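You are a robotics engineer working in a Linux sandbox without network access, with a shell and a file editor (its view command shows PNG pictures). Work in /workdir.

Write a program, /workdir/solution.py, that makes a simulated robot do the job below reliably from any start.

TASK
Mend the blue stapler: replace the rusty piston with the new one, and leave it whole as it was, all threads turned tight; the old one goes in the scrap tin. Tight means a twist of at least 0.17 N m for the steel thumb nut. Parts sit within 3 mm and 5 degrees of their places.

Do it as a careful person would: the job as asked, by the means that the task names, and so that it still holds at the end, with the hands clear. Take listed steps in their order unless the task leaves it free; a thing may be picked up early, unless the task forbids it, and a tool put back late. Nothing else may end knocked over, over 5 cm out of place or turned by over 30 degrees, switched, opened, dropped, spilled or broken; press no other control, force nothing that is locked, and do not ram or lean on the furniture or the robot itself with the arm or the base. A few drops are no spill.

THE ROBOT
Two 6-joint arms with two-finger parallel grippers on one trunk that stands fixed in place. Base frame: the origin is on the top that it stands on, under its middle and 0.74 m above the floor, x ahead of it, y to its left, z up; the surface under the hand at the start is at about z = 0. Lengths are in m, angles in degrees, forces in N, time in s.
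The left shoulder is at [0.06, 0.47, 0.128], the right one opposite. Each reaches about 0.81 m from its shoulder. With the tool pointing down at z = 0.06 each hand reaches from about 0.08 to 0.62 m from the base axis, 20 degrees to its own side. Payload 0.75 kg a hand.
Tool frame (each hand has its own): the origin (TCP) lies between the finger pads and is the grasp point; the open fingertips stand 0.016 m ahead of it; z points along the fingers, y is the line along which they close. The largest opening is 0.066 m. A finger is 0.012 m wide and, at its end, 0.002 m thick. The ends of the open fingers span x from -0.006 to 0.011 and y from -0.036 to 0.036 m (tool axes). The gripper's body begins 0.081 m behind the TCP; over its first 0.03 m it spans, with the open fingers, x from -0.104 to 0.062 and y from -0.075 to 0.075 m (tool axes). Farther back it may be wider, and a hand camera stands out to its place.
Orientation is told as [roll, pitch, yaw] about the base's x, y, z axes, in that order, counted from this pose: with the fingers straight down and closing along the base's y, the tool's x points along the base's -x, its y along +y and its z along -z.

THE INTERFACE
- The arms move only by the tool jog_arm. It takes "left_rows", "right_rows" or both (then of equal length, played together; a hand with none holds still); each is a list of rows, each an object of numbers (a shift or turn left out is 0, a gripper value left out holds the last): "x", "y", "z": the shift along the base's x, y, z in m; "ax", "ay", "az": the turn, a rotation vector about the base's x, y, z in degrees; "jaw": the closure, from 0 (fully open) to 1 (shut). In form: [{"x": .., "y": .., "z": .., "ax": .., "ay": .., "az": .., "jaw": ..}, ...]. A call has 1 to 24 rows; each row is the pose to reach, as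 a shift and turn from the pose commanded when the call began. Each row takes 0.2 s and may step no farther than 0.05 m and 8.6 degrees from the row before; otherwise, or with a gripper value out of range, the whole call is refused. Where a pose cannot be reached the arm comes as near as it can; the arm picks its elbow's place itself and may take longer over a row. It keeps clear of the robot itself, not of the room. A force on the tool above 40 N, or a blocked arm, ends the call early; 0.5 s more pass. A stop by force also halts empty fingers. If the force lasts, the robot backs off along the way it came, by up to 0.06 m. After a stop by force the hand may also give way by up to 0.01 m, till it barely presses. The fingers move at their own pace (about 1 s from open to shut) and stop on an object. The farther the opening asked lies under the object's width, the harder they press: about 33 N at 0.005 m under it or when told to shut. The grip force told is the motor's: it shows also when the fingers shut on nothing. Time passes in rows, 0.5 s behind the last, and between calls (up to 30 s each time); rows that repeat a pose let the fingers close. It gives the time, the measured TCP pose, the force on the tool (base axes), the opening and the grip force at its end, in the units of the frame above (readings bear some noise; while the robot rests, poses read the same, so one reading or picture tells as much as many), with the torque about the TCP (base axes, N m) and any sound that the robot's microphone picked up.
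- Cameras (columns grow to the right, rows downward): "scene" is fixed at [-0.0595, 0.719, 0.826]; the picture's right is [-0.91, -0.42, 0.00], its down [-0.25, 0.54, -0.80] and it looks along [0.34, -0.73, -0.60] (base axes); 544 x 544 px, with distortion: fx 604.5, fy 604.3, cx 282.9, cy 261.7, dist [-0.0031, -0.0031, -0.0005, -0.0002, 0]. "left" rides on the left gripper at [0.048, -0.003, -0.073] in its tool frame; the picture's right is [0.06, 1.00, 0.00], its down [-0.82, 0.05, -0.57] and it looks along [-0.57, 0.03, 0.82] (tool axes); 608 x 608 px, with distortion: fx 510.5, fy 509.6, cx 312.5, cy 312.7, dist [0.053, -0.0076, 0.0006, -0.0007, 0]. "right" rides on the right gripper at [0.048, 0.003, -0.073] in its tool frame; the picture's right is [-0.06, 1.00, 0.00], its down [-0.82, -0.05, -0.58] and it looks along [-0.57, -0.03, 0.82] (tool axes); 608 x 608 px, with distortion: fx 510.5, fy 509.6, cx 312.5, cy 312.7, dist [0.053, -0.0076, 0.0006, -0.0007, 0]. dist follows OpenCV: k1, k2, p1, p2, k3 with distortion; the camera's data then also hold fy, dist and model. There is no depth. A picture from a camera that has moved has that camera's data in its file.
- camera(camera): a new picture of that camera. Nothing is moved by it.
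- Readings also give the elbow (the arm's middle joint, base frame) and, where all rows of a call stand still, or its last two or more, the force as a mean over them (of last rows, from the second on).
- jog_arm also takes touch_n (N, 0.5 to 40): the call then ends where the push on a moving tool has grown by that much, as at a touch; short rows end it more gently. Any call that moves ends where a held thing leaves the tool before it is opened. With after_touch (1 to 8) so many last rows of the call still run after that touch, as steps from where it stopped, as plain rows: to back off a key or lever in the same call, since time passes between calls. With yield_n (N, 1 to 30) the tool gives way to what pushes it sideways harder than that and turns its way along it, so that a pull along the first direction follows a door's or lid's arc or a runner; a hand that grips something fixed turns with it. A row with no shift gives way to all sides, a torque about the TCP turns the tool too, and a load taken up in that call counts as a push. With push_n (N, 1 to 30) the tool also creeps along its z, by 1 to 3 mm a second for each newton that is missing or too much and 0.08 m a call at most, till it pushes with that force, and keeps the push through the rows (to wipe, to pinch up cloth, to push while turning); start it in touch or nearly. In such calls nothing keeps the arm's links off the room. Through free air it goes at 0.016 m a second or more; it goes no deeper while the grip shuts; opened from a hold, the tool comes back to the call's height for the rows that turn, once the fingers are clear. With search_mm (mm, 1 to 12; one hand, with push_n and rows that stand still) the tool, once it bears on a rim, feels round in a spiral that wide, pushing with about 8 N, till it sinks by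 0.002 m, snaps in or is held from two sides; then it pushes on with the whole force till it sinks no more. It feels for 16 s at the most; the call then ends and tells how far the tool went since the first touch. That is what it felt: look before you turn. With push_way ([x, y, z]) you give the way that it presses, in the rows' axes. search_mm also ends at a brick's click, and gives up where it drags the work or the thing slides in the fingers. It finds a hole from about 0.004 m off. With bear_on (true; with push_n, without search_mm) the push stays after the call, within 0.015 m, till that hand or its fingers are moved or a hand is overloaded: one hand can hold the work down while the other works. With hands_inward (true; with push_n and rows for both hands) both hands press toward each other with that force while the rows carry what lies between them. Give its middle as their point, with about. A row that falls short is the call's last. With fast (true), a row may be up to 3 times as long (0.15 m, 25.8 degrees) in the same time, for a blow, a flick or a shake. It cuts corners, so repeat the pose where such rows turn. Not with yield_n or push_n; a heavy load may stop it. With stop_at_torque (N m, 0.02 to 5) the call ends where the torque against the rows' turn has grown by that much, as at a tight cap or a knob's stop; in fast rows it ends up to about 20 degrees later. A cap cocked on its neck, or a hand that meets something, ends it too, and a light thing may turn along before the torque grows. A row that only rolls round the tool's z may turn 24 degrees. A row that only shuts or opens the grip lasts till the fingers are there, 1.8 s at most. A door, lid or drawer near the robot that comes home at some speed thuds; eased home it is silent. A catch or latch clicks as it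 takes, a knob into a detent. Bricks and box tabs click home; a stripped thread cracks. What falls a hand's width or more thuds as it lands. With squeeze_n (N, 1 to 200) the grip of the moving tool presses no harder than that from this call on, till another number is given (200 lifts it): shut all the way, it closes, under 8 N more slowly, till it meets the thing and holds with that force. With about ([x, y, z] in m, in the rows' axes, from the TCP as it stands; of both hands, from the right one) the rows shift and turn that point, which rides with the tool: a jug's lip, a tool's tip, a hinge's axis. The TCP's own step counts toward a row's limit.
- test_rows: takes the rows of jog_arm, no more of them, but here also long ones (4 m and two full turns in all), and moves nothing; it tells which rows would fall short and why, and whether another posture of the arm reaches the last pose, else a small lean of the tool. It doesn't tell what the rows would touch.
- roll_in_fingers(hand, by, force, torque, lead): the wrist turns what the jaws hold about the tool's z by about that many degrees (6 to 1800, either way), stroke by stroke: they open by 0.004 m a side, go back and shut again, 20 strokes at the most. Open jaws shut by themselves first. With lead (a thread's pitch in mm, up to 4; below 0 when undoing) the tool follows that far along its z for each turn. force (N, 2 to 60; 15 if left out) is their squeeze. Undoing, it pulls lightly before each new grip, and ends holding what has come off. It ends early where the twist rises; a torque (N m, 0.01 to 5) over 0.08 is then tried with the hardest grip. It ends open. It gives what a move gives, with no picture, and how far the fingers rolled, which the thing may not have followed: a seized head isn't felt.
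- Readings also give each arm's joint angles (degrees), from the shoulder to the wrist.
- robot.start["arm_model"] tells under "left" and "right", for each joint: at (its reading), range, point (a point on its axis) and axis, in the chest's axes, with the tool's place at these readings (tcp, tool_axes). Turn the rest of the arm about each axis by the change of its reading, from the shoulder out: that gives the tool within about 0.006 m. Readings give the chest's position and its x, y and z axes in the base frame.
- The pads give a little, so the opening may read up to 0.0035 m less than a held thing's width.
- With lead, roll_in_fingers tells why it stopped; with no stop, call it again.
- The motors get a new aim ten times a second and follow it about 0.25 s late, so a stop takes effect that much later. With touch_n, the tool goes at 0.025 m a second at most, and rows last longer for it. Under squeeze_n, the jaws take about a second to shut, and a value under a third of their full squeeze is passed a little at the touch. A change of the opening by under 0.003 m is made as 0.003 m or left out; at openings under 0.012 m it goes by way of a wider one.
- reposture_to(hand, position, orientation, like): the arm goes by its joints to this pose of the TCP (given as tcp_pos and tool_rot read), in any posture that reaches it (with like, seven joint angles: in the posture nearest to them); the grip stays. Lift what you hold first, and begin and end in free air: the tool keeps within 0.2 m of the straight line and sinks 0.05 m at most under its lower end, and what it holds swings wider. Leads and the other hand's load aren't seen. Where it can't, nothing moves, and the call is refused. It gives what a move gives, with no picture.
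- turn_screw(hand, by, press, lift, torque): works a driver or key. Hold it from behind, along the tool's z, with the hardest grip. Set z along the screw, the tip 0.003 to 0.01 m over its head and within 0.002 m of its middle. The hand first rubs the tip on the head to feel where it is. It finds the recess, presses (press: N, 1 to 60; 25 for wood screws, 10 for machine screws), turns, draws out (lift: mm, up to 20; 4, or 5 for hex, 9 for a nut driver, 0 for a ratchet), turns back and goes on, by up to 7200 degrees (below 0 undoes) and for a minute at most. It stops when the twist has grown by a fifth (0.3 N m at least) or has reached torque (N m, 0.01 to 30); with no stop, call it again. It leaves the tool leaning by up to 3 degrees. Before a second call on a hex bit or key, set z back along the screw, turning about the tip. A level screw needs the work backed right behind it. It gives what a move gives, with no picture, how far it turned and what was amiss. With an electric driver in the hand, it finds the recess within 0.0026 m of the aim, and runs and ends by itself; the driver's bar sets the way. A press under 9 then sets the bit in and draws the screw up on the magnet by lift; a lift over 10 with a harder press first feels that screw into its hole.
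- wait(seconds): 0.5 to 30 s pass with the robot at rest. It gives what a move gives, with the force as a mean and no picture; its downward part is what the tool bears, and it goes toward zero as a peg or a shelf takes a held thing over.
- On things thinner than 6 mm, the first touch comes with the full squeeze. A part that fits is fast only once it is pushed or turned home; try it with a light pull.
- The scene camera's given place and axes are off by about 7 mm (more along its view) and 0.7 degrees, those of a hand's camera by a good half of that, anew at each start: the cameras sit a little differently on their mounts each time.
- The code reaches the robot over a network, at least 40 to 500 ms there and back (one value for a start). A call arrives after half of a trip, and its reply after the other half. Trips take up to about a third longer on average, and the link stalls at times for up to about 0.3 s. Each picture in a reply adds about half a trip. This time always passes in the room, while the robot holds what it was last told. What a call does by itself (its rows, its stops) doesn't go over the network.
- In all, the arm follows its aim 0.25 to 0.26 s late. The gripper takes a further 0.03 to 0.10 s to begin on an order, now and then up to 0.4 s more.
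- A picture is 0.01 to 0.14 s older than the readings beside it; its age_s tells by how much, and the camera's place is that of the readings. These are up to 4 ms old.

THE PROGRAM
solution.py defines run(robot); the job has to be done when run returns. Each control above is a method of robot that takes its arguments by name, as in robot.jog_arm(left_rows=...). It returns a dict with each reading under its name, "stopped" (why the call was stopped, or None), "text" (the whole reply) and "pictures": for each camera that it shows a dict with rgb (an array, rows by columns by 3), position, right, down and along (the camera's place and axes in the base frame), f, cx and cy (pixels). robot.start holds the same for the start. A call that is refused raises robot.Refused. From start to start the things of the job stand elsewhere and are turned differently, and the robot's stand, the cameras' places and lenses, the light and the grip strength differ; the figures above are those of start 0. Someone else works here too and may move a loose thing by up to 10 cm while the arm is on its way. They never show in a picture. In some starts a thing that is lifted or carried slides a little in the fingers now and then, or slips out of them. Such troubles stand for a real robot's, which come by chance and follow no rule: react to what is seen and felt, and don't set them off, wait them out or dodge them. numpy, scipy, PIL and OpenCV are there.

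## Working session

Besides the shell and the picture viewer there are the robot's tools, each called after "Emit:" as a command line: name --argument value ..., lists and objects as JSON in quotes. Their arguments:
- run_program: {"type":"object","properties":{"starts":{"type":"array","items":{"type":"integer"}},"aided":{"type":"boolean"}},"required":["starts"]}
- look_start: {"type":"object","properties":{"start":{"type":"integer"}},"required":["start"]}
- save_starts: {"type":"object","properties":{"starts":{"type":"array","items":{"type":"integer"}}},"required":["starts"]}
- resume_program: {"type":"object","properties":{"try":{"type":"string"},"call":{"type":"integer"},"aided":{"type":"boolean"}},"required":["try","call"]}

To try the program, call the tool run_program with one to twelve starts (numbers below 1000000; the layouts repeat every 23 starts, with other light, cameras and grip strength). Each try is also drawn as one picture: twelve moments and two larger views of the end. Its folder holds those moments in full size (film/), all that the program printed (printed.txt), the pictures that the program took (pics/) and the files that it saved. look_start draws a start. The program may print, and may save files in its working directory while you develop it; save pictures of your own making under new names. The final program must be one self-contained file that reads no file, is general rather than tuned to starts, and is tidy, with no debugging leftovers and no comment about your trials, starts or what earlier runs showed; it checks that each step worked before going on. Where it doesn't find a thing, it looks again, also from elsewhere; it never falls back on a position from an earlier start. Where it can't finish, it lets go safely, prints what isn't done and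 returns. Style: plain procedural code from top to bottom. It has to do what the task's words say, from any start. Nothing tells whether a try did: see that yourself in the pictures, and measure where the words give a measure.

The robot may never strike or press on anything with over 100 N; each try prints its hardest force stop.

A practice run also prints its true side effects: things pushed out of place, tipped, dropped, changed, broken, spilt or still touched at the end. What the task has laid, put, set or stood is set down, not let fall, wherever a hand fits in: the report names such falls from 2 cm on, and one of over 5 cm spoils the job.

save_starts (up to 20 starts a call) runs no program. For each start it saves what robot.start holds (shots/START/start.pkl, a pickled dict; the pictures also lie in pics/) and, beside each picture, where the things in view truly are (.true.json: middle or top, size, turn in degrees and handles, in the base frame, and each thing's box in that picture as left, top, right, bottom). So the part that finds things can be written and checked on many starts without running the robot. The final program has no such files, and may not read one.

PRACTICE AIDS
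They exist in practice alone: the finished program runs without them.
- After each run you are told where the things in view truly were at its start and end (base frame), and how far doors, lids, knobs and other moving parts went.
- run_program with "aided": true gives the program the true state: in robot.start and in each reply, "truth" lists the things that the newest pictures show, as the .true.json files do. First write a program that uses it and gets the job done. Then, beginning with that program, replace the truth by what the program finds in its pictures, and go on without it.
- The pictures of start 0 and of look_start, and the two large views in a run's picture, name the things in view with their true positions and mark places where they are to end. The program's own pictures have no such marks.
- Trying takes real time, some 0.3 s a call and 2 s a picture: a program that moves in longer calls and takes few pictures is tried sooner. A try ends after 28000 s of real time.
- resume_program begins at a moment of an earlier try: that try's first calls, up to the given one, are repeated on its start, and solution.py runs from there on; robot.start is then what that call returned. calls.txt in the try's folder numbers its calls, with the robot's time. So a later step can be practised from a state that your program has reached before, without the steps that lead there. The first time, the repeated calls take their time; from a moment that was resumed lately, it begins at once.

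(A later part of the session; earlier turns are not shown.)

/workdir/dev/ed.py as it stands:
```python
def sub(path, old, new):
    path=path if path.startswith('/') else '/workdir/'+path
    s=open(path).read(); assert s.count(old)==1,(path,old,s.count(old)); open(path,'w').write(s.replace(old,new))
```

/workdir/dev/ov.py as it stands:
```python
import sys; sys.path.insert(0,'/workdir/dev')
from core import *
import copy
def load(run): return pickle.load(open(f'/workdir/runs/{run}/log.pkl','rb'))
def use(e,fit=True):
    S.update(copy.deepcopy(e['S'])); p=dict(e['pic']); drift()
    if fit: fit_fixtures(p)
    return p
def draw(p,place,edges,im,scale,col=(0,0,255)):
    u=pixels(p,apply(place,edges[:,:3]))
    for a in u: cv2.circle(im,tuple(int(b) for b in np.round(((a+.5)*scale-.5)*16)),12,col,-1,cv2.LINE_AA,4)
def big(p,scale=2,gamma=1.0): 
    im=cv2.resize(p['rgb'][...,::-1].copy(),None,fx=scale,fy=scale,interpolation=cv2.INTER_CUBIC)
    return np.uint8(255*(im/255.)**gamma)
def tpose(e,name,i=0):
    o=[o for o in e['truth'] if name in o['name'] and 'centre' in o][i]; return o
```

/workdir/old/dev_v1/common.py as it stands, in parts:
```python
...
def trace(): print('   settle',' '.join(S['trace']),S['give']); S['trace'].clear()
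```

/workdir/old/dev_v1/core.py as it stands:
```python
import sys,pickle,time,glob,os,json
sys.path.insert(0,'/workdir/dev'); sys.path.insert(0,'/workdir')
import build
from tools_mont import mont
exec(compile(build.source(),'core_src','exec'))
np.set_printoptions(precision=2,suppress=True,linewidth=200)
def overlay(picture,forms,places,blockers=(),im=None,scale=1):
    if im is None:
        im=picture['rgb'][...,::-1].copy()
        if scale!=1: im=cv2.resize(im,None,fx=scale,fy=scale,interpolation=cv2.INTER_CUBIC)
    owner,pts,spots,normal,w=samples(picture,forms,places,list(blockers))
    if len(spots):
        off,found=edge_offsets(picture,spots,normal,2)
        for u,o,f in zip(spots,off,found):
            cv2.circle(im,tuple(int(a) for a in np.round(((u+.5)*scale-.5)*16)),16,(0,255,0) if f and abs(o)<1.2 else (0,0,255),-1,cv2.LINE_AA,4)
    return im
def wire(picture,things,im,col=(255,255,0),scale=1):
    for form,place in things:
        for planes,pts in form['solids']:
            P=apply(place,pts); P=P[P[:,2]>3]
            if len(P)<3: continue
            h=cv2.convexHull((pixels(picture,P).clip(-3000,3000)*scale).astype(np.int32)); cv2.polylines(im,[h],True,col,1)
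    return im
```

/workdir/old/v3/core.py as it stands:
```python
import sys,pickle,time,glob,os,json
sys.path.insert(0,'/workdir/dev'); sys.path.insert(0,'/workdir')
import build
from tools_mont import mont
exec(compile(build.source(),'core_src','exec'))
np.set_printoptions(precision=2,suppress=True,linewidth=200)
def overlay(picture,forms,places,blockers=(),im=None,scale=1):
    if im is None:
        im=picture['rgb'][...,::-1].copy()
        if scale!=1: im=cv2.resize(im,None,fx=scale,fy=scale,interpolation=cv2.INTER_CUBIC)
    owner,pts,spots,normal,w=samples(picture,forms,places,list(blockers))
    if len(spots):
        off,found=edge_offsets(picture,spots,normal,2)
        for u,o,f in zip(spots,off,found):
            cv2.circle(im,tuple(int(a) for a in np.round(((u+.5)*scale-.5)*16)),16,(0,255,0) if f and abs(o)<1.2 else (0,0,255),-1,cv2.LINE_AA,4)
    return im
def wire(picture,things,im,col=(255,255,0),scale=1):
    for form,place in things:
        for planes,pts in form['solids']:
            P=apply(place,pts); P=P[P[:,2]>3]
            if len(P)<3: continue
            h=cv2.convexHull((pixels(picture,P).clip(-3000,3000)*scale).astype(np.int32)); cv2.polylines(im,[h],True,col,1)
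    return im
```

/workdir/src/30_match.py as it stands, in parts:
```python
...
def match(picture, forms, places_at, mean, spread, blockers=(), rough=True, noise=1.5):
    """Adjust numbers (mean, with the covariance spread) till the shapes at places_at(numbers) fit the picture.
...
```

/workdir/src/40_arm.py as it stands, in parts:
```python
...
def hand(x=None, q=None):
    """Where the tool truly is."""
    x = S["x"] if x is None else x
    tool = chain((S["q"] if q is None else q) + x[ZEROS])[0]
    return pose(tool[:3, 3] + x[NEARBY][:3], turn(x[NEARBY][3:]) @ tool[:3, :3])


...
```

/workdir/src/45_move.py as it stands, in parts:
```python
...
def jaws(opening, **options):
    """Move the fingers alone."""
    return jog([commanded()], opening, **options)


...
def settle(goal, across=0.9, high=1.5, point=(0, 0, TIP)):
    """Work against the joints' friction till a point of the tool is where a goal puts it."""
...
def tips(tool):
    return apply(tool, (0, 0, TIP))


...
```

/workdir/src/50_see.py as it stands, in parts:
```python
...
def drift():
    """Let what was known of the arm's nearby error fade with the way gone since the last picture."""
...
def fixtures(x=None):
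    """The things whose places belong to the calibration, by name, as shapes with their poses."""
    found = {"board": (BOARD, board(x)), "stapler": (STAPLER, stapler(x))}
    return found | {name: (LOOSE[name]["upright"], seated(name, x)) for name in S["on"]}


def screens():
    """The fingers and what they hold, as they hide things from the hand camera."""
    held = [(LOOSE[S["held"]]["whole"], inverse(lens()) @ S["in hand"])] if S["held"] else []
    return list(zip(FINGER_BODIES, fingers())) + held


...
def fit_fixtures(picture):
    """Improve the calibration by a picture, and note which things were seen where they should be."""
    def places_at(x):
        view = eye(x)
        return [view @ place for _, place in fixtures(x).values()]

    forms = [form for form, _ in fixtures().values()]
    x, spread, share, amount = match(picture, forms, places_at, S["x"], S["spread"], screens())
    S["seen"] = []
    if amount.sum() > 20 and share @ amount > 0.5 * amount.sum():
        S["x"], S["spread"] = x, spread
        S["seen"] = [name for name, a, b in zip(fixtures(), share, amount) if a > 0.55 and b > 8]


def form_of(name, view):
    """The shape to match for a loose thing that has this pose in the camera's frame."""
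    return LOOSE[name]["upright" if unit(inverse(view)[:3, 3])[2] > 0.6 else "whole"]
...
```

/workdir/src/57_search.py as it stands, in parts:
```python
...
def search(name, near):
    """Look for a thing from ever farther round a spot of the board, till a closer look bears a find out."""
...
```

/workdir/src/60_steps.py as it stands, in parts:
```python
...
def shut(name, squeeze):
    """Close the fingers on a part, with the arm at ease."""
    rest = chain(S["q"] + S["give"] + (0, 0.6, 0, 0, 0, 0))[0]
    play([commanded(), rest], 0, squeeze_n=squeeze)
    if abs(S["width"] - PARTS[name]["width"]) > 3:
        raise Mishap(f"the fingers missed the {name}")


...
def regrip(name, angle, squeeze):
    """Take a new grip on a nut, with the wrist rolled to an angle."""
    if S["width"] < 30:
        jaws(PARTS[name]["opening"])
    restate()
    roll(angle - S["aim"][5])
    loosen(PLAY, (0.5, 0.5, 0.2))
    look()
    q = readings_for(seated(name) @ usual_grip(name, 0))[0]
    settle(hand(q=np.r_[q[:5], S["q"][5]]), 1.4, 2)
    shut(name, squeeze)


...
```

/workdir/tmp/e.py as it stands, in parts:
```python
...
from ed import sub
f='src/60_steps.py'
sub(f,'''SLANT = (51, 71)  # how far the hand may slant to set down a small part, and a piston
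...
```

```bash
cd /workdir/runs; cat > ../dev/t_sum.py <<'E'
import re,glob,sys,pickle,numpy as np
for d in sorted(glob.glob('/workdir/runs/%s_*'%sys.argv[1])):
    cur=None
    for l in open(d+'/trace.txt'):
        if '> tighten' in l: cur=[]
        elif cur is not None and 'shut' in l: cur.append('|')
        elif cur is not None and re.search(r'roll \d ',l): cur.append('%d'%round(100*float(re.search(r'twist (\S+)',l).group(1))))
        elif '< tighten' in l: print(d[-3:],l.split('tighten')[1][:11],' '.join(cur)); cur=None
E
python3 ../dev/t_sum.py 037; sed -n 1,27p ../dev/harness.py
```

```text
200  far nut Tr | 24 22 30 35
200  near nut T | 29 23 15 12 25 29 | 30 29
201  far nut Tr | 29 23 31 26 6 16 | 24 22 9 21 26 27 | 19 28 26 27 28 7 | 20 29 36
201  far nut Tr | 24 31 23 23 20 15 | 26 31 26 26 22 14 | 10 25 30 26 21 22 | 8 19 27 26 24 22
201  near nut T | 26 29 25 23 17 29 | 28 28 25 24 18 22 | 35 33
202  far nut Tr | 12 15 15 22 28 26 | 29 32
202  near nut T | 26 25 21 21 18 27 | 30 28
203  far nut Tr | 9 13 14 19 27 31 | 32 25 23 24 25 32 | 35 31
203  near nut T | 4 15 26 28 34 30
204  far nut Tr | 30 31
204  near nut T | 18 20 27 31 30
205  far nut Tr | 26 21 17 21 34 34
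205  near nut T | 23 19 15 24 28 31
206  far nut Tr | 27 30 33
206  near nut T | 30 24 24 14 20 32 | 33 29
207  far nut Tr | 30 27 31 33
207  near nut T | 29 34
208  far nut Tr | 16 16 22 23 27 22 | 25 27 31 36
208  near nut T | 27 31 29
209  far nut Tr | 28 26 28 33
209  near nut T | 19 27 29 30
210  far nut Tr | 28 34 37
210  near nut T | 26 31 28 26 24 22 | 34 36
211  far nut Tr | 21 14 16 26 31 35
211  near nut T | 30 32
import core, pickle, copy, numpy as np, traceback
from core import S
LOG=[];CALLS=[]
def log(*a):
    with open('trace.txt','a') as f: print(*a,file=f)
class Logged:
    def __init__(s,robot,n=0,quiet=False): s._r=robot; s.n=n; s.start=robot.start; s.Refused=robot.Refused; s.last=robot.start; s.quiet=quiet; s.truth=None
    def __getattr__(s,name):
        f=getattr(s._r,name)
        def g(**kw):
            s.n+=1
            r=f(**kw)
            CALLS.append(dict(n=s.n,name=name,kw=kw,r={k:v for k,v in r.items() if k!='pictures'},aim=S.get('aim',np.zeros(6)).copy()))
            if name=='camera':
                s.truth=r.get('truth')
                LOG.append(dict(n=s.n,pic={k:v for k,v in r['pictures'][kw['camera']].items()},cam=kw['camera'],truth=r.get('truth'),S=state(),r=s.last))
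            else:
                if 'right_tcp_pos' in r: s.last={k:v for k,v in r.items() if k!='pictures'}
                extra=[l for l in r['text'].split('\n') if not l.startswith(('left_','right_','chest','clock')) and 'joints allow' not in l and l.strip()]
                if extra and not s.quiet: log('   !',s.n,name,r.get('clock'),extra)
            return r
        return g
def state(): return copy.deepcopy({k:v for k,v in S.items() if k!='robot'})
def checkpoint(name):
    pickle.dump((state(),S['robot'].n),open(f'ck_{name}.pkl','wb')); log('CHECKPOINT',name,S['robot'].n)
def restore(robot,run,name):
    st,n=pickle.load(open(f'/workdir/runs/{run}/ck_{name}.pkl','rb')); S.update(st); S['robot']=Logged(robot,n)
```

```bash
cd /workdir/runs; awk '/achieve.*far nut/{n++} n>=2' 037_start201/trace.txt | grep -v " fit \|CHECKPOINT\|moved\|settled" | cut -c1-190 | awk 'NR<=75' 
```

```text
#358 t632  > achieve put_on far nut
#358 t632   > set_in_order far nut
#358 t632   < set_in_order far nut  tips [ -0.1   1.3 193. ] lean [-0.1  5.9] w 65.7 F [-4.4, -6.6, -2.9]
#358 t632   > come_to far nut 
#363 t640    still far nut True [ 0.5  0.5  0.   0.  -0.   0. ] 1.00/48 board [-120.3  -69.9   11.7] tilt 0 axis 94 base-mid [247. -98.  19.]
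      T humb nut [ 250 -100   19] y136.0 t0; humb nut [ 251 -147   19] y94.0 t0;
#366 t645    still far nut True [ 0.2  0.1  0.2  0.1 -0.   0. ] 1.00/57 board [-120.1  -69.8   11.9] tilt 0 axis 168 base-mid [248. -98.  19.]
      T humb nut [ 250 -100   19] y136.0 t0; humb nut [ 251 -147   19] y94.0 t0;
#368 t648   < come_to far nut   tips [-120.2  -68.9   17. ] lean [ 0.1 11.4] w 34.2 F [-2.3, -3.1, -0.1]
#368 t648   > lift far nut
#369 t650    shut far nut 20  tips [-120.7  -68.1   17.2] lean [ 0.  11.5] w 24.1 F [-0.2, 0.2, 0.9]
#372 t654    held far nut [-0.3  1.  -0.1  0.2 -0.1 -0. ] 1.00/58 foot [-120.6  -70.6   30.4] tilt [-0.2  0.3] yaw 0.0 w 24.1 F [-0.4, -0.3, -3.5]
      T humb nut [ 249 -100   38] y136.0 t0; humb nut [ 251 -147   19] y94.0 t0;
#372 t654   < lift far nut  foot [-120.6  -70.6   30.4] tilt [-0.2  0.3] yaw 0.0 w 24.1 F [-0.4, -0.3, -3.5]
#372 t654   > put_in far nut
#376 t661    held far nut [ 0.1  0.  -0.2  0.  -0.1 -0. ] 1.00/58 foot [ -0.1  34.8 205.8] tilt [-0.9 -1.7] yaw -32.7 w 24.1 F [-4.6, -7.6, -3.4]
      T humb nut [369   4 213] y103.0 t2; humb nut [ 251 -147   19] y94.0 t0;
#379 t664    held far nut [-0.  0.  0. -0.  0.  0.] 1.00/58 foot [  0.6  34.4 197.3] tilt [0.4 0.4] yaw -32.9 w 24.1 F [-4.7, -6.3, -3.1]
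      T humb nut [370   4 204] y103.0 t1; humb nut [ 251 -147   19] y94.0 t0;
#379 t664    > sink 
#380 t667    < sink  True foot [  0.6  35.1 185.6] tilt [-0.4 -0.4] yaw -33.0 w 24.1 F [5.9, 9.7, 7.9]
#380 t667    > release far nut
#382 t670    < release far nut  tips [  0.2  35.8 211.9] lean [ 7.  11.3] w 34.0 F [-3.1, -3.4, -3.7]
#384 t671    in_seat far nut True tips [  0.4  35.9 212.4] lean [ 7.1 11.4] w 34.0 F [-1.9, -4.2, -3.2]
#384 t671   < put_in far nut  tips [  0.4  35.9 212.4] lean [ 7.1 11.4] w 34.0 F [-1.9, -4.2, -3.2]
#384 t671   > screw_on far nut
#384 t671    > come_to far nut 
#393 t683    < come_to far nut   tips [  0.1  34.2 190.6] lean [5.8 8.9] w 34.0 F [-0.7, -1.4, -2.9]
#397 t690    shut far nut 17  tips [ -0.1  34.  197.4] lean [ 6.3 10.1] w 23.8 F [3.0, 4.4, 8.5]
   ! 398 jog_arm 694.0 ['stopped in row 16 (right hand): the held thing left the tool; the commanded pose is now the measured one']
#398 t694    roll 330 q6 31.9 lead 0.00 twist 0.01 tips [  6.8  27.1 202.3] lean [7.1 9.8] w 3.8 F [-2.1, -5.6, -3.4]
#409 t710    shut far nut 17  tips [  1.3  32.8 192.5] lean [6.1 9.1] w 23.9 F [-4.1, -6.4, 0.1]
#410 t716    roll 330 q6 165.8 lead 0.84 twist 0.03 tips [  2.3  34.3 189.6] lean [6.3 9.2] w 23.9 F [-1.1, -3.1, -0.5]
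#415 t726    shut far nut 17  tips [ -0.2  34.6 186.9] lean [6.  8.8] w 23.9 F [0.5, -1.2, 1.3]
#416 t732    roll 330 q6 164.8 lead 0.53 twist 0.04 tips [ -1.   34.6 184.7] lean [5.7 8.4] w 23.9 F [1.5, 0.7, 0.5]
#422 t742    shut far nut 17  tips [ -0.4  34.3 188.7] lean [5.6 9.2] w 24.3 F [0.1, 0.9, 4.7]
#423 t749    roll 330 q6 164.4 lead 0.54 twist 0.04 tips [  0.   34.6 187.6] lean [5.8 9. ] w 24.1 F [1.6, 2.2, 0.6]
#430 t760    shut far nut 17  tips [ -0.3  34.3 190.1] lean [6.1 9.3] w 23.9 F [2.4, 5.0, 10.1]
#431 t767    roll 330 q6 164.6 lead 0.65 twist 0.04 tips [ -0.5  34.2 190.7] lean [6.  9.2] w 23.9 F [2.1, 3.5, 8.9]
#436 t777    shut far nut 17  tips [ -0.1  34.4 189.8] lean [6.1 9.2] w 24.3 F [-2.6, -4.1, -2.4]
#437 t782    roll 330 q6 164.8 lead 0.36 twist 0.00 tips [ -0.3  34.5 190. ] lean [6.  9.4] w 23.9 F [3.7, 5.4, 9.0]
#442 t792    shut far nut 17  tips [ -1.   34.  192.6] lean [6.  9.3] w 23.8 F [-1.5, -3.3, -1.0]
#443 t798    roll 330 q6 165.2 lead 0.35 twist 0.06 tips [ -0.7  34.  192. ] lean [6.3 9.2] w 23.8 F [3.2, 5.2, 10.1]
#449 t808    shut far nut 17  tips [ -0.4  34.2 189.6] lean [6.  9.5] w 24.3 F [2.3, 3.8, 5.0]
   ! 450 jog_arm 811.7 ['stopped in row 10 (right hand): the torque grew by the amount asked; the commanded pose is now the measured one']
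#450 t812    roll 330 q6 -46.7 lead 0.00 twist -0.11 tips [ -0.1  32.5 189.6] lean [6.  8.9] w 24.3 F [1.9, 1.6, 3.5]
#458 t823    shut far nut 17  tips [  0.1  34.5 191.2] lean [6.3 9.7] w 23.9 F [2.4, 4.1, 3.8]
   ! 459 jog_arm 824.3 ['stopped in row 3 (right hand): the torque grew by the amount asked; the commanded pose is now the measured one']
#459 t824    roll 330 q6 -156.2 lead 0.00 twist -0.07 tips [ -0.4  34.  190.9] lean [6.3 9.5] w 23.9 F [1.3, 2.1, 3.1]
#466 t833    shut far nut 17  tips [ -0.4  34.4 190.3] lean [6.2 9.8] w 23.9 F [-2.9, -4.4, -0.7]
   ! 467 jog_arm 834.5 ['stopped in row 3 (right hand): the torque grew by the amount asked; the commanded pose is now the measured one']
#467 t834    roll 330 q6 -155.1 lead 0.00 twist -0.10 tips [ -0.9  34.  190.4] lean [6.  9.6] w 23.9 F [1.8, 3.1, 3.0]
#476 t846    shut far nut 17  tips [ -0.6  33.9 188.6] lean [6.  9.4] w 23.9 F [1.3, 1.9, 12.0]
   ! 477 jog_arm 847.1 ['stopped in row 3 (right hand): the torque grew by the amount asked; the commanded pose is now the measured one']
#477 t847    roll 330 q6 -156.5 lead 0.00 twist -0.06 tips [ -0.5  34.1 188.6] lean [6.1 9.4] w 23.9 F [-2.0, -3.0, -0.1]
#485 t857    shut far nut 17  tips [ -0.4  34.2 186.3] lean [6.  9.2] w 23.9 F [1.8, 3.2, 6.8]
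   ! 486 jog_arm 858.7 ['stopped in row 3 (right hand): the torque grew by the amount asked; the commanded pose is now the measured one']
#486 t859    roll 330 q6 -140.3 lead 0.00 twist -0.16 tips [ -0.2  34.2 186.7] lean [6.1 9.1] w 24.5 F [-4.8, -6.0, -0.1]
#486 t859    > tighten far nut
#493 t868     shut far nut 200  tips [ -0.6  34.3 187.2] lean [6.2 9.4] w 23.8 F [2.3, 4.5, 7.1]
#494 t869     roll 3 q6 -19.8 lead 1.37 twist 0.29 tips [ -0.7  34.2 187.2] lean [6.1 9.4] w 23.8 F [-3.0, -2.9, -0.2]
#495 t870     roll 3 q6 -16.8 lead 1.30 twist 0.23 tips [ -0.8  33.9 187.1] lean [6.2 9.3] w 23.8 F [-2.8, -4.6, -0.1]
#496 t872     roll 3 q6 -13.6 lead 1.15 twist 0.31 tips [ -0.9  33.6 187.1] lean [6.1 9.2] w 23.6 F [-2.3, -5.2, 0.2]
#497 t872     roll 3 q6 -10.7 lead 1.22 twist 0.26 tips [ -0.8  34.1 187. ] lean [6.3 9.2] w 23.8 F [2.3, 3.5, 7.1]
#498 t874     roll 3 q6 -7.1 lead 0.64 twist 0.06 tips [ -1.1  33.8 186.9] lean [6.1 9.3] w 23.6 F [-2.4, -3.9, 2.7]
#499 t875     roll 3 q6 -4.3 lead 0.87 twist 0.16 tips [ -1.3  33.6 186.6] lean [6.1 9.2] w 23.4 F [2.2, 3.6, 11.0]
#504 t881     shut far nut 200  tips [ -0.9  33.1 185.8] lean [6.2 9.1] w 23.8 F [2.8, 4.3, 7.2]
#505 t882     roll 3 q6 -17.9 lead 1.13 twist 0.24 tips [ -0.9  33.1 185.7] lean [6.2 9.1] w 23.8 F [3.2, 4.9, 11.0]
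#506 t883     roll 3 q6 -15.0 lead 1.15 twist 0.22 tips [ -1.1  32.9 185.5] lean [6.2 9. ] w 23.6 F [-2.0, -3.9, 0.3]
#507 t884     roll 3 q6 -11.6 lead 0.77 twist 0.09 tips [ -1.4  32.7 185.2] lean [6.2 8.9] w 23.6 F [-1.9, -3.6, 3.7]
#508 t885     roll 3 q6 -8.8 lead 1.00 twist 0.21 tips [ -1.7  32.2 185.1] lean [6.2 8.8] w 23.4 F [-2.7, -3.3, 5.0]
#509 t886     roll 3 q6 -6.1 lead 1.28 twist 0.26 tips [ -1.9  32.  185.1] lean [6.1 8.8] w 23.2 F [-2.9, -4.8, 4.5]
#510 t887     roll 3 q6 -3.1 lead 1.25 twist 0.27 tips [ -2.4  31.7 185. ] lean [5.8 8.6] w 23.0 F [-4.1, -6.3, -0.4]
#516 t895     shut far nut 200  tips [ -0.8  34.3 188.1] lean [6.4 9.6] w 23.6 F [0.3, -0.2, 2.9]
#517 t896     roll 3 q6 -17.9 lead 1.12 twist 0.19 tips [ -0.9  34.  188. ] lean [6.3 9.4] w 23.8 F [-3.0, -5.0, 0.0]
```

```bash
cd /workdir/runs; awk -F'[# ]' '$2>=384 && $2<=470' 037_start201/trace.txt | grep " fit \|settled\|shut" | cut -c1-170; echo ...; awk -F'[# ]' '$2>=522 && $2<=700' 037_start201/trace.txt | grep -v "CHECKPOINT\|moved\|settled\|roll 3 \|shut" | cut -c1-170 | head -60
```

```text
#384 t671    fit board:1.00/27 cover:1.00/47 farn:1.00/54 OK play [-0.5 -0.1 -0. ] proud -0.2 -0.5 0.2 5.9
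#387 t675     fit board:1.00/40 cover:1.00/50 farn:1.00/53 OK play [-0.4 -0.  -0. ] proud -0.2 -0.5 0.2 5.9
#390 t678     fit board:1.00/20 stapl:1.00/1 cover:0.97/38 farn:1.00/58 OK play [-0.4 -0.2 -0. ] proud -0.2 -0.5 0.2 6.0
#393 t683     settled in 3 err [ 0.1  0.1 -0.9] give [-0.  -2.2 -0.1  0.1 -0.2 -0.1]
#396 t687    fit board:1.00/77 stapl:0.91/46 cover:0.97/65 farn:0.95/62 OK play [-0.  -0.2  0.3] proud -0.2 -0.5 0.1 6.1
#396 t687    settled in 0 err [0.8 0.2 1.1] give [-0.  -2.2 -0.1  0.1 -0.2 -0.1]
#397 t690    shut far nut 17  tips [ -0.1  34.  197.4] lean [ 6.3 10.1] w 23.8 F [3.0, 4.4, 8.5]
#403 t701    fit board:1.00/74 stapl:0.95/43 cover:0.24/58 farn:0.15/52 OK play [-0.4 -0.6  0.3] proud -0.2 -0.5 0.1 5.6
#408 t708    settled in 5 err [ 0.7 -0.3  1.6] give [ 0.  -1.5 -0.1  0.1 -0.1 -0. ]
#409 t710    shut far nut 17  tips [  1.3  32.8 192.5] lean [6.1 9.1] w 23.9 F [-4.1, -6.4, 0.1]
#414 t723    fit board:1.00/79 stapl:0.91/46 cover:0.29/68 farn:0.94/62 OK play [ 0.8 -1.2  0.3] proud -0.2 -0.5 0.1 5.2
#414 t723    settled in 0 err [-1.   0.3 -0.5] give [ 0.  -1.5 -0.1  0.1 -0.1 -0. ]
#415 t726    shut far nut 17  tips [ -0.2  34.6 186.9] lean [6.  8.8] w 23.9 F [0.5, -1.2, 1.3]
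#420 t738    fit board:1.00/77 stapl:0.89/45 cover:0.83/68 farn:0.45/62 OK play [ 0.1 -1.5  0.2] proud -0.2 -0.5 0.1 5.2
#421 t740    settled in 1 err [ 0.4  0.  -1.9] give [ 0.  -1.6 -0.1  0.  -0.1 -0. ]
#422 t742    shut far nut 17  tips [ -0.4  34.3 188.7] lean [5.6 9.2] w 24.3 F [0.1, 0.9, 4.7]
#427 t755    fit board:1.00/79 stapl:0.84/45 cover:0.67/66 farn:0.63/62 OK play [ 0.1 -1.4  0.2] proud -0.2 -0.5 0.1 4.9
#429 t759    settled in 2 err [ 0.1  0.7 -1. ] give [ 0.  -1.9 -0.1 -0.  -0.   0. ]
#430 t760    shut far nut 17  tips [ -0.3  34.3 190.1] lean [6.1 9.3] w 23.9 F [2.4, 5.0, 10.1]
#435 t774    fit board:1.00/79 stapl:0.87/45 cover:0.65/65 farn:0.69/62 OK play [ 0.  -1.3  0.1] proud -0.2 -0.5 0.1 4.2
#435 t774    settled in 0 err [-0.5  0.4  0.2] give [ 0.  -1.9 -0.1 -0.  -0.   0. ]
#436 t777    shut far nut 17  tips [ -0.1  34.4 189.8] lean [6.1 9.2] w 24.3 F [-2.6, -4.1, -2.4]
#441 t789    fit board:1.00/78 stapl:0.87/46 cover:0.64/66 farn:0.73/62 OK play [-0.  -1.6  0.1] proud -0.2 -0.5 0.1 3.4
#441 t789    settled in 0 err [-0.9  0.   2. ] give [ 0.  -1.9 -0.1 -0.  -0.   0. ]
#442 t792    shut far nut 17  tips [ -1.   34.  192.6] lean [6.  9.3] w 23.8 F [-1.5, -3.3, -1.0]
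#447 t804    fit board:1.00/78 stapl:0.93/46 cover:0.66/67 farn:0.74/62 OK play [ 0.  -1.5  0.1] proud -0.2 -0.5 0.1 2.6
#448 t806    settled in 1 err [ 0.3 -0.3  1.6] give [ 0.1 -1.6 -0.2 -0.1  0.   0. ]
#449 t808    shut far nut 17  tips [ -0.4  34.2 189.6] lean [6.  9.5] w 24.3 F [2.3, 3.8, 5.0]
#455 t818    fit board:1.00/79 stapl:0.89/45 cover:0.61/66 farn:0.74/62 OK play [ 0.  -1.5  0. ] proud -0.2 -0.5 0.1 2.1
#457 t821    settled in 2 err [-0.3  0.3  1.7] give [ 0.  -1.9 -0.1 -0.  -0.1  0. ]
#458 t823    shut far nut 17  tips [  0.1  34.5 191.2] lean [6.3 9.7] w 23.9 F [2.4, 4.1, 3.8]
#464 t829    fit board:1.00/78 stapl:0.87/45 cover:0.58/64 farn:0.73/62 OK play [ 0.1 -1.5  0.1] proud -0.2 -0.5 0.1 2.1
#465 t831    settled in 1 err [0.6 0.  0.5] give [ 0.1 -2.  -0.  -0.1 -0.2  0.1]
#466 t833    shut far nut 17  tips [ -0.4  34.4 190.3] lean [6.2 9.8] w 23.9 F [-2.9, -4.4, -0.7]
...
#526 t905     fit board:1.00/35 stapl:1.00/2 cover:0.98/42 farn:0.22/57 OK play [ 0.2 -0.5 -0. ] proud -0.2 -0.5 0.1 1.6
#531 t912    < tighten far nut True tips [ -0.5  33.3 187.4] lean [6.4 9.1] w 33.4 F [-1.7, -3.3, -1.7]
#535 t917    fit board:1.00/37 cover:0.98/53 farn:0.25/53 OK play [ 0.2 -0.2  0.1] proud -0.2 -0.5 0.1 1.6
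#535 t917    > set_in_order far nut
#535 t917    < set_in_order far nut  tips [ -0.3  33.4 209. ] lean [6.8 9.5] w 33.4 F [-3.3, -5.9, -2.3]
#535 t917    > unscrew far nut
#535 t917     > come_to far nut 
#538 t920      fit board:1.00/25 cover:0.98/49 farn:0.30/54 OK play [ 0.2 -0.2  0.2] proud -0.2 -0.5 0.1 1.5
#541 t924      fit board:1.00/24 stapl:1.00/1 cover:0.33/39 farn:0.97/57 OK play [0.2 0.1 0.2] proud -0.2 -0.5 0.1 1.5
#543 t928     < come_to far nut   tips [ -0.3  33.7 187.8] lean [6.3 9.2] w 33.4 F [1.7, 2.7, -0.2]
#546 t932     fit board:1.00/75 stapl:0.78/50 cover:0.58/64 farn:0.92/62 OK play [0.3 0.7 0.5] proud -0.2 -0.5 -0.0 1.4
#548 t938     roll -330 q6 -164.4 lead -0.82 twist -0.02 tips [  1.4  35.6 191.8] lean [ 6.5 10.2] w 23.9 F [-0.4, 1.0, -3.0]
#552 t945     fit board:1.00/75 stapl:0.74/50 cover:0.62/64 farn:0.92/62 OK play [0.3 0.6 0.6] proud -0.2 -0.5 -0.0 1.9
#554 t952     roll -330 q6 -164.6 lead -0.44 twist -0.07 tips [ -0.1  34.4 191.7] lean [6.2 9.8] w 23.9 F [-3.4, -5.9, 0.2]
#558 t960     fit board:1.00/77 stapl:0.70/51 cover:0.64/64 farn:0.97/62 OK play [0.2 0.5 0.5] proud -0.2 -0.5 -0.0 2.4
#560 t966     roll -330 q6 -164.1 lead -0.90 twist -0.06 tips [  0.7  36.  184.7] lean [6.1 9.6] w 23.9 F [3.6, 5.8, 3.0]
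#564 t974     fit board:1.00/77 stapl:0.76/50 cover:0.31/63 farn:0.94/62 OK play [-0.1  0.4  0.7] proud -0.2 -0.5 -0.0 3.1
#567 t982     roll -330 q6 -164.9 lead -0.43 twist -0.04 tips [ -0.1  34.7 191.8] lean [6.1 9.5] w 24.3 F [-1.3, -1.8, 0.2]
#571 t988     fit board:1.00/80 stapl:0.75/50 cover:0.27/66 farn:0.92/62 OK play [-0.3  0.4  0.8] proud -0.2 -0.5 -0.0 3.9
#573 t995     roll -330 q6 -164.3 lead -0.71 twist -0.02 tips [  0.6  35.1 190.2] lean [6.1 9.4] w 24.1 F [2.8, 3.6, 1.5]
#577 t1002     fit board:1.00/79 stapl:0.79/50 cover:0.31/66 farn:0.94/62 OK play [-0.2  0.3  0.9] proud -0.2 -0.5 0.0 4.6
#580 t1010     roll -330 q6 -164.5 lead -0.71 twist -0.07 tips [ -0.1  35.6 185.8] lean [5.9 9. ] w 23.9 F [0.1, -0.1, -0.8]
#584 t1016     fit board:1.00/81 stapl:0.77/50 cover:0.33/63 farn:0.90/62 OK play [-0.9  0.5  1. ] proud -0.2 -0.5 0.0 5.4
#588 t1026     roll -330 q6 -164.1 lead -0.97 twist -0.01 tips [ -0.   34.5 194.9] lean [6.2 9.5] w 24.1 F [-0.6, 1.8, 0.5]
#592 t1031     fit board:0.90/21 stapl:1.00/1 cover:0.84/44 farn:1.00/57 OK play [-1.2  0.7  0.5] proud -0.2 -0.5 0.0 6.7
#597 t1038    < unscrew far nut  tips [  0.6  35.5 193.3] lean [6.2 9.5] w 34.0 F [-1.6, -2.0, -3.4]
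#597 t1038    > lift far nut
#601 t1043     fit board:0.89/19 stapl:1.00/1 cover:0.95/42 OK play [-1.3  0.7  0.5] proud -0.2 -0.5 0.0
#601 t1043     held far nut [ 0.  -0.   1.6  0.1 -1.7 -0. ] 1.00/58 foot [  0.4  34.3 187.3] tilt [-0.1  0.1] yaw -33.3 w 23.9 F [-5.9, -8.3, -8.2]
#601 t1043   Mishap: the far nut did not come along.
#601 t1043   > let_go 
#602 t1045   < let_go   tips [  1.9  37.  198.7] lean [5.7 8.8] w 35.9 F [-2.9, -3.5, -3.1]
#602 t1045   > set_in_order far nut
#605 t1048    fit board:1.00/43 cover:0.98/45 farn:1.00/52 OK play [-1.8  0.7  0.3] proud -0.2 -0.5 0.0 6.4
#605 t1048    in_seat far nut True tips [  0.5  34.4 224.1] lean [ 7.7 12. ] w 65.9 F [5.7, 9.3, 4.0]
#605 t1048   < set_in_order far nut  tips [  0.5  34.4 224.1] lean [ 7.7 12. ] w 65.9 F [5.7, 9.3, 4.0]
#605 t1048   > screw_on far nut
#605 t1048    > come_to far nut 
#608 t1052     fit board:1.00/39 cover:1.00/49 farn:1.00/54 OK play [-1.8  0.7  0.1] proud -0.2 -0.5 0.0 6.2
#611 t1056     fit board:0.90/20 stapl:1.00/1 cover:1.00/42 farn:1.00/58 OK play [-1.9  0.6  0.1] proud -0.2 -0.5 0.0 6.1
#611 t1056    < come_to far nut   tips [  1.   34.5 190.1] lean [5.8 8.9] w 34.0 F [6.9, 7.9, 2.5]
#614 t1060    fit board:1.00/77 stapl:0.70/46 cover:1.00/62 farn:0.95/62 OK play [-1.8  0.4  0.1] proud -0.2 -0.5 0.0 6.1
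#616 t1070    roll 330 q6 164.8 lead 0.61 twist 0.02 tips [  0.8  35.4 189.5] lean [5.9 9.4] w 24.1 F [3.6, 5.2, 7.6]
#620 t1077    fit board:1.00/77 stapl:0.85/46 cover:1.00/62 farn:0.90/62 OK play [-1.8  0.2  0.1] proud -0.2 -0.5 0.0 5.3
#623 t1088    roll 330 q6 164.6 lead 0.79 twist 0.04 tips [  1.1  35.  191. ] lean [6.3 9.4] w 24.1 F [3.9, 5.1, 4.9]
#627 t1094    fit board:1.00/78 stapl:0.91/46 cover:0.97/65 farn:0.94/62 OK play [-1.7  0.1  0.1] proud -0.2 -0.5 0.0 4.3
#629 t1105    roll 330 q6 164.3 lead 0.80 twist 0.04 tips [  1.2  35.5 184.5] lean [5.9 9.2] w 23.9 F [-1.6, -2.1, -0.3]
#633 t1111    fit board:1.00/78 stapl:0.83/46 cover:1.00/63 farn:0.95/62 OK play [-1.8  0.   0.1] proud -0.2 -0.5 0.0 3.3
#635 t1121    roll 330 q6 164.6 lead 0.61 twist 0.02 tips [  1.3  35.3 185.2] lean [6.  9.1] w 24.1 F [-3.6, -5.6, -0.5]
#639 t1127    fit board:1.00/78 stapl:0.78/46 cover:0.98/63 farn:0.94/62 OK play [-1.7 -0.1  0.1] proud -0.2 -0.5 0.0 2.4
#643 t1139    roll 330 q6 164.6 lead 0.71 twist 0.02 tips [  0.6  34.9 189.6] lean [6.2 9.9] w 23.9 F [-0.1, -1.5, -0.2]
#647 t1146    fit board:1.00/77 stapl:0.80/46 cover:0.98/64 farn:0.97/62 OK play [-1.7 -0.1  0.1] proud -0.2 -0.5 0.0 1.4
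#650 t1156    roll 330 q6 164.4 lead 0.77 twist 0.05 tips [  0.9  35.4 186.3] lean [6.1 9.4] w 23.9 F [-1.7, -4.9, -6.7]
#654 t1163    fit board:1.00/78 stapl:0.89/45 cover:0.98/63 farn:0.98/62 OK play [-1.8 -0.1  0.1] proud -0.2 -0.5 0.0 0.5
#656 t1170    roll 330 q6 0.2 lead 0.00 twist -0.13 tips [  0.7  34.4 184.3] lean [5.6 9.1] w 24.1 F [-0.7, -2.2, -2.7]
#656 t1170    > tighten far nut
#661 t1174     fit board:1.00/34 stapl:1.00/2 cover:1.00/39 farn:0.97/59 OK play [-2.  0. -0.] proud -0.2 -0.5 0.0 0.1
#673 t1189     fit board:1.00/35 stapl:1.00/2 cover:1.00/42 farn:0.97/57 OK play [-1.8 -0.1 -0. ] proud -0.2 -0.5 0.0 0.1
#684 t1202     fit board:1.00/34 stapl:1.00/2 cover:1.00/41 farn:0.97/58 OK play [-1.9  0.2 -0.1] proud -0.2 -0.5 0.0 0.1
#695 t1214     fit board:1.00/34 stapl:1.00/1 cover:0.98/41 farn:0.97/58 OK play [-1.9  0.3 -0.1] proud -0.2 -0.5 0.0 0.1
```

```bash
cd /workdir/runs; cat > ../dev/t_shut.py <<'E'
import re,glob,sys,numpy as np
for pat in sys.argv[1:]:
  for d in sorted(glob.glob('/workdir/runs/%s_*'%pat)):
    out=[];proud=None;low=0;nf=0;left=0;g=0;gs=[]
    for l in open(d+'/trace.txt'):
        if ' fit ' in l and 'proud' in l:
            p=l.split('proud')[1].split(); names=l
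            proud=[float(x) for x in p]; nf+=1
            low+=any(float(s)<0.6 and int(a)>20 for s,a in re.findall(r':([\d.]+)/(\d+)',l))
        if 'settled' in l: g=float(l.split('give [')[1].split()[1])
        m=re.search(r'shut (\w+) nut (17|200) +tips \[(.*?)\]',l)
        if m: out.append(float(m.group(3).split()[2])-185.5-max(proud[3:] if len(proud)>3 else [0])); gs.append(g)
        left+='left the tool' in l
    o=np.array(out); print(d[-12:],'n',len(o),'dz mean %.1f min %.1f max %.1f'%(o.mean(),o.min(),o.max()),'>3.5:',(o>3.5).sum(),'give',np.min(gs),np.max(gs),'low fits',low,'of',nf,'left',left)
E
python3 ../dev/t_shut.py 037 031 034
```

```text
037_start200 n 31 dz mean -0.1 min -2.1 max 2.3 >3.5: 0 give -1.8 -1.3 low fits 1 of 107 left 1
037_start201 n 58 dz mean 0.2 min -4.9 max 5.8 >3.5: 3 give -2.2 -1.2 low fits 21 of 139 left 1
037_start202 n 32 dz mean 0.0 min -3.0 max 1.9 >3.5: 0 give -2.1 -1.1 low fits 2 of 105 left 0
037_start203 n 32 dz mean 0.0 min -2.6 max 2.7 >3.5: 0 give -1.9 -1.2 low fits 8 of 107 left 0
037_start204 n 30 dz mean -0.3 min -6.6 max 2.3 >3.5: 0 give -2.0 -0.7 low fits 7 of 111 left 0
037_start205 n 30 dz mean -0.1 min -2.1 max 1.3 >3.5: 0 give -2.2 -1.0 low fits 8 of 103 left 0
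037_start206 n 38 dz mean 0.2 min -3.3 max 4.2 >3.5: 1 give -2.1 -1.2 low fits 2 of 124 left 5
037_start207 n 30 dz mean -0.1 min -2.2 max 2.7 >3.5: 0 give -2.3 -1.4 low fits 1 of 105 left 0
037_start208 n 38 dz mean 0.2 min -3.1 max 3.8 >3.5: 1 give -2.4 -1.1 low fits 9 of 115 left 1
037_start209 n 30 dz mean 0.1 min -3.2 max 4.1 >3.5: 2 give -2.3 -1.3 low fits 8 of 111 left 0
037_start210 n 31 dz mean -0.4 min -2.6 max 3.6 >3.5: 1 give -1.9 -1.0 low fits 11 of 104 left 0
037_start211 n 30 dz mean -0.5 min -2.7 max 1.5 >3.5: 0 give -1.9 -1.2 low fits 3 of 103 left 0
031_start113 n 33 dz mean -0.1 min -3.0 max 3.7 >3.5: 1 give -2.5 -1.2 low fits 13 of 110 left 0
031_start114 n 39 dz mean 0.0 min -2.8 max 2.1 >3.5: 0 give -2.2 -1.3 low fits 7 of 115 left 0
034_start117 n 31 dz mean 0.3 min -1.5 max 3.4 >3.5: 0 give -2.5 -1.3 low fits 2 of 118 left 0
034_start118 n 33 dz mean 0.0 min -4.2 max 6.0 >3.5: 2 give -2.3 -1.2 low fits 13 of 124 left 0
034_start119 n 37 dz mean 0.3 min -2.0 max 3.9 >3.5: 1 give -2.2 -1.2 low fits 3 of 121 left 0
034_start120 n 34 dz mean -0.1 min -2.7 max 5.7 >3.5: 1 give -1.9 -1.3 low fits 3 of 119 left 0
```

```bash
cd /workdir/dev; python3 - <<'E'
from ed import sub
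sub('src/60_steps.py','''    settle(hand(q=np.r_[q[:5], S["q"][5]]), 1.4, 2)
    shut(name, squeeze)
''','''    goal = hand(q=np.r_[q[:5], S["q"][5]])
    for attempt in range(3):
        if attempt:
            jaws(PARTS[name]["opening"])
        settle(goal, 1.4, 2)
        shut(name, squeeze)
        if tips(hand())[2] < tips(goal)[2] + 3.5:
            break
''')
sub('src/60_steps.py','"""Take a new grip on a nut, with the wrist rolled to an angle."""','"""Take a new grip on a nut, deep enough and with the wrist rolled to an angle."""')
sub('src/50_see.py','''    x, spread, share, amount = match(picture, forms, places_at, S["x"], S["spread"], screens())
    S["seen"] = []
''','''    x, spread, share, amount = match(picture, forms, places_at, S["x"], S["spread"], screens())
    if ((share < 0.6) & (amount > 20)).any():  # the stapler may have been jolted between its stops
        wider = S["spread"].copy()
        wider[PLAY, PLAY] += np.diag(np.square([2, 2, 1]))
        other = match(picture, forms, places_at, S["x"], wider, screens())
        if other[2] @ other[3] > 1.05 * share @ amount:
            x, spread, share, amount = other
    S["seen"] = []
''')
E
cat > t_jolt.py <<'E'
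from ov import *
import core
for run in sys.argv[1:]:
    L=pickle.load(open(f'/workdir/runs/{run}/log.pkl','rb'))
    for e in L:
        if e['cam']!='right' or 'x' not in e['S'] or not e['S']['x'][PLACE].any(): continue
        S.update(copy.deepcopy(e['S'])); drift(); res=[]
        m=core.match
        def mm(*a,**k):
            r=m(*a,**k); res.append(r); return r
        core.match=mm; fit_fixtures(e['pic']); core.match=m
        if len(res)>1: print(run[-3:],e['n'],*[' '.join('%s:%.2f/%d'%(n[:5],s,a) for n,s,a in zip(fixtures(),r[2],r[3]) if a>0)+' play %s |'%r[0][PLAY].round(1) for r in res],'SECOND' if (S['x']==res[1][0]).all() else '')
E
timeout 500 python3 t_jolt.py 037_start201 037_start210 037_start203 | cut -c1-220
```

```text
201 118 board:1.00/77 stapl:0.65/49 cover:0.44/63 far n:0.94/62 play [-0.3  0.  -0.1] | board:1.00/76 stapl:0.47/49 cover:0.83/64 far n:0.94/62 play [-0.7 -0.  -0.7] | SECOND
201 133 board:1.00/80 stapl:0.50/49 cover:0.83/65 far n:0.94/62 play [-0.8 -0.  -0.4] | board:1.00/80 stapl:0.50/49 cover:0.85/65 far n:0.95/62 play [-0.9 -0.1 -0.6] | 
201 139 board:1.00/79 stapl:0.45/50 cover:0.91/65 far n:0.90/62 play [-0.8 -0.  -0.6] | board:1.00/79 stapl:0.48/50 cover:0.91/65 far n:0.90/62 play [-0.8 -0.  -0.7] | 
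201 145 board:1.00/79 stapl:0.55/50 cover:0.94/67 far n:0.97/62 play [-0.8 -0.1 -0.7] | board:1.00/79 stapl:0.55/50 cover:0.96/67 far n:0.97/62 play [-0.8 -0.1 -0.7] | 
201 185 board:0.97/40 stapl:0.60/36 cover:1.00/100 play [-0.9  0.2 -0.7] | board:0.97/40 stapl:0.59/36 cover:1.00/100 play [-0.7  0.5 -0.7] | 
201 271 board:0.92/107 stapl:0.44/38 play [-0.5  0.2 -0.3] | board:0.90/106 stapl:0.86/37 play [-0.   1.9 -0.1] | SECOND
201 403 board:1.00/74 stapl:0.95/43 cover:0.24/58 far n:0.15/52 play [-0.4 -0.6  0.3] | board:1.00/74 stapl:0.95/42 cover:0.24/58 far n:0.19/52 play [-0.4 -0.6  0.3] | 
201 414 board:1.00/79 stapl:0.91/46 cover:0.29/68 far n:0.94/62 play [ 0.8 -1.2  0.3] | board:1.00/79 stapl:0.87/46 cover:0.87/70 far n:0.23/62 play [ 1.5 -1.7 -0.4] | 
201 420 board:1.00/77 stapl:0.89/45 cover:0.83/68 far n:0.45/62 play [ 0.1 -1.5  0.2] | board:1.00/77 stapl:0.89/45 cover:0.81/68 far n:0.45/62 play [ 0.  -1.5  0.2] | 
201 464 board:1.00/78 stapl:0.87/45 cover:0.58/64 far n:0.73/62 play [ 0.1 -1.5  0.1] | board:1.00/78 stapl:0.84/45 cover:0.60/64 far n:0.73/62 play [ 0.1 -1.5  0.1] | 
201 491 board:1.00/38 cover:0.91/54 far n:0.37/48 play [ 0.2 -0.9 -0. ] | board:1.00/38 cover:0.83/53 far n:1.00/46 play [0.5 1.6 1. ] | SECOND
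201 503 board:1.00/34 stapl:1.00/3 cover:0.93/41 far n:0.20/57 play [ 0.2 -0.6 -0.1] | board:1.00/33 stapl:0.00/3 cover:0.56/43 far n:0.97/57 play [ 1.  -0.3  1.8] | SECOND
201 514 board:1.00/34 stapl:1.00/3 cover:0.98/43 far n:0.22/57 play [ 0.2 -0.5 -0.1] | board:1.00/33 stapl:0.25/4 cover:0.59/44 far n:0.95/57 play [ 0.7 -0.6  2. ] | SECOND
201 526 board:1.00/35 stapl:1.00/2 cover:0.98/42 far n:0.22/57 play [ 0.2 -0.5 -0. ] | board:1.00/35 stapl:0.00/3 cover:0.59/44 far n:0.97/57 play [ 0.6 -0.5  1.9] | SECOND
201 535 board:1.00/37 cover:0.98/53 far n:0.25/53 play [ 0.2 -0.2  0.1] | board:1.00/32 cover:0.49/53 far n:0.98/53 play [0.8 0.5 1.8] | SECOND
201 538 board:1.00/25 cover:0.98/49 far n:0.30/54 play [ 0.2 -0.2  0.2] | board:1.00/25 cover:0.47/51 far n:0.98/54 play [0.5 0.3 1.8] | SECOND
201 541 board:1.00/24 stapl:1.00/1 cover:0.33/39 far n:0.97/57 play [0.2 0.1 0.2] | board:1.00/24 stapl:0.00/2 cover:0.67/40 far n:0.97/57 play [1.4 0.5 2.6] | SECOND
201 546 board:1.00/75 stapl:0.78/50 cover:0.58/64 far n:0.92/62 play [0.3 0.7 0.5] | board:1.00/75 stapl:0.77/50 cover:0.61/65 far n:0.92/62 play [0.4 0.8 0.7] | 
201 564 board:1.00/77 stapl:0.76/50 cover:0.31/63 far n:0.94/62 play [-0.1  0.4  0.7] | board:1.00/77 stapl:0.71/49 cover:0.72/64 far n:0.85/62 play [-1.1  0.2 -0.6] | SECOND
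201 571 board:1.00/80 stapl:0.75/50 cover:0.27/66 far n:0.92/62 play [-0.3  0.4  0.8] | board:1.00/80 stapl:0.82/50 cover:0.75/66 far n:0.90/62 play [-1.1  0.2 -0.4] | SECOND
201 577 board:1.00/79 stapl:0.79/50 cover:0.31/66 far n:0.94/62 play [-0.2  0.3  0.9] | board:1.00/79 stapl:0.83/49 cover:0.77/65 far n:0.94/62 play [-1.   0.1 -0.4] | SECOND
201 584 board:1.00/81 stapl:0.77/50 cover:0.33/63 far n:0.90/62 play [-0.9  0.5  1. ] | board:1.00/81 stapl:0.64/50 cover:0.84/63 far n:0.90/62 play [-2.   0.4 -0.6] | SECOND
210 129 board:0.99/98 stapl:0.53/53 cover:0.84/61 far n:0.94/61 play [-1.1 -0.7 -0.6] | board:0.99/98 stapl:0.52/53 cover:0.86/61 far n:0.94/61 play [-1.1 -0.6 -0.7] | 
210 136 board:0.98/102 stapl:0.55/53 cover:0.89/63 far n:0.90/61 play [-1.1 -0.7 -0.7] | board:0.98/102 stapl:0.56/53 cover:0.89/63 far n:0.90/61 play [-1.1 -0.7 -0.8] | 
210 142 board:0.98/103 stapl:0.50/53 cover:0.86/63 far n:0.94/61 play [-1.1 -0.6 -0.7] | board:0.98/103 stapl:0.51/53 cover:0.88/63 far n:0.94/61 play [-1.1 -0.6 -0.7] | 
210 148 board:0.98/103 stapl:0.59/54 cover:0.88/63 far n:0.94/61 play [-1.1 -0.7 -0.7] | board:0.98/103 stapl:0.60/54 cover:0.86/63 far n:0.94/61 play [-1.1 -0.7 -0.7] | 
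210 177 board:1.00/75 stapl:0.42/21 cover:1.00/90 play [-1.2 -0.4 -0.4] | board:1.00/75 stapl:0.31/21 cover:1.00/90 play [-1.2 -0.3 -0.2] | 
210 180 board:1.00/50 stapl:0.40/34 cover:0.96/100 play [-1.2 -0.4 -0.4] | board:0.98/51 stapl:0.30/34 cover:0.95/100 play [-1.1 -0.  -0.2] | 
210 428 board:1.00/84 stapl:0.91/46 cover:0.24/66 far n:0.98/62 play [-0.5 -0.5  0.5] | board:1.00/84 stapl:0.91/46 cover:0.25/66 far n:0.98/62 play [-0.5 -0.5  0.5] | 
210 436 board:1.00/32 stapl:0.67/3 cover:0.53/38 far n:0.95/60 play [-0.4 -0.5  0.8] | board:1.00/32 stapl:0.67/3 cover:0.53/38 far n:0.94/60 play [ 0.2 -0.4  2.5] | 
210 447 board:0.97/40 stapl:1.00/3 cover:0.41/54 far n:1.00/52 play [-0.4 -0.5  0.9] | board:0.97/40 stapl:1.00/3 cover:0.56/55 far n:1.00/51 play [-0.  -0.4  1.7] | SECOND
210 535 board:1.00/51 stapl:0.69/29 cover:0.74/47 far n:0.32/40 near :1.00/61 play [-0.4 -0.7  0.4] | board:0.91/51 stapl:0.67/30 cover:0.60/48 far n:0.93/40 near :1.00/61 play [-0.6 -0.6  1.2] | SECOND
210 547 board:1.00/52 stapl:0.69/29 cover:0.72/50 far n:0.30/39 near :1.00/61 play [-0.6 -0.6  0.5] | board:1.00/52 stapl:0.69/29 cover:0.70/50 far n:0.34/39 near :1.00/61 play [-0.6 -0.6  0.6] | 
203 121 board:0.99/103 stapl:0.76/56 cover:0.24/56 far n:0.93/56 play [-0.3 -1.1  0.1] | board:0.99/103 stapl:0.74/56 cover:0.21/56 far n:0.93/56 play [-0.4 -1.1  0.1] | 
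203 127 board:0.99/103 stapl:0.81/56 cover:0.35/56 far n:0.95/56 play [-0.4 -1.1  0. ] | board:0.99/103 stapl:0.81/56 cover:0.35/56 far n:0.95/56 play [-0.4 -1.1 -0. ] | 
203 133 board:0.98/103 stapl:0.84/56 cover:0.40/57 far n:0.92/57 play [-0.4 -1.1  0. ] | board:0.98/103 stapl:0.84/56 cover:0.40/57 far n:0.92/57 play [-0.4 -1.1 -0. ] | 
203 139 board:0.99/102 stapl:0.79/56 cover:0.26/56 far n:0.87/58 play [-0.3 -1.1  0. ] | board:0.99/102 stapl:0.79/56 cover:0.26/56 far n:0.87/58 play [-0.3 -1.1  0.1] | 
203 146 board:0.99/104 stapl:0.79/55 cover:0.31/57 far n:0.87/55 play [-0.4 -1.1  0. ] | board:0.99/104 stapl:0.61/55 cover:0.61/57 far n:0.87/55 play [-1.1 -0.9 -0.9] | 
203 153 board:0.99/103 stapl:0.79/55 cover:0.40/60 far n:0.87/55 play [-0.5 -1.2  0. ] | board:0.99/103 stapl:0.75/55 cover:0.40/60 far n:0.87/55 play [-0.6 -1.2 -0.1] | 
203 184 board:1.00/53 stapl:0.35/39 cover:0.96/117 play [-0.7 -0.8  0.1] | board:1.00/53 stapl:0.40/39 cover:0.96/117 play [-0.8 -0.3  0.1] | 
203 264 board:0.82/131 stapl:0.55/46 play [-0.5 -0.4  0.1] | board:0.83/131 stapl:0.79/46 play [ 0.2  1.4 -0.2] | SECOND
```

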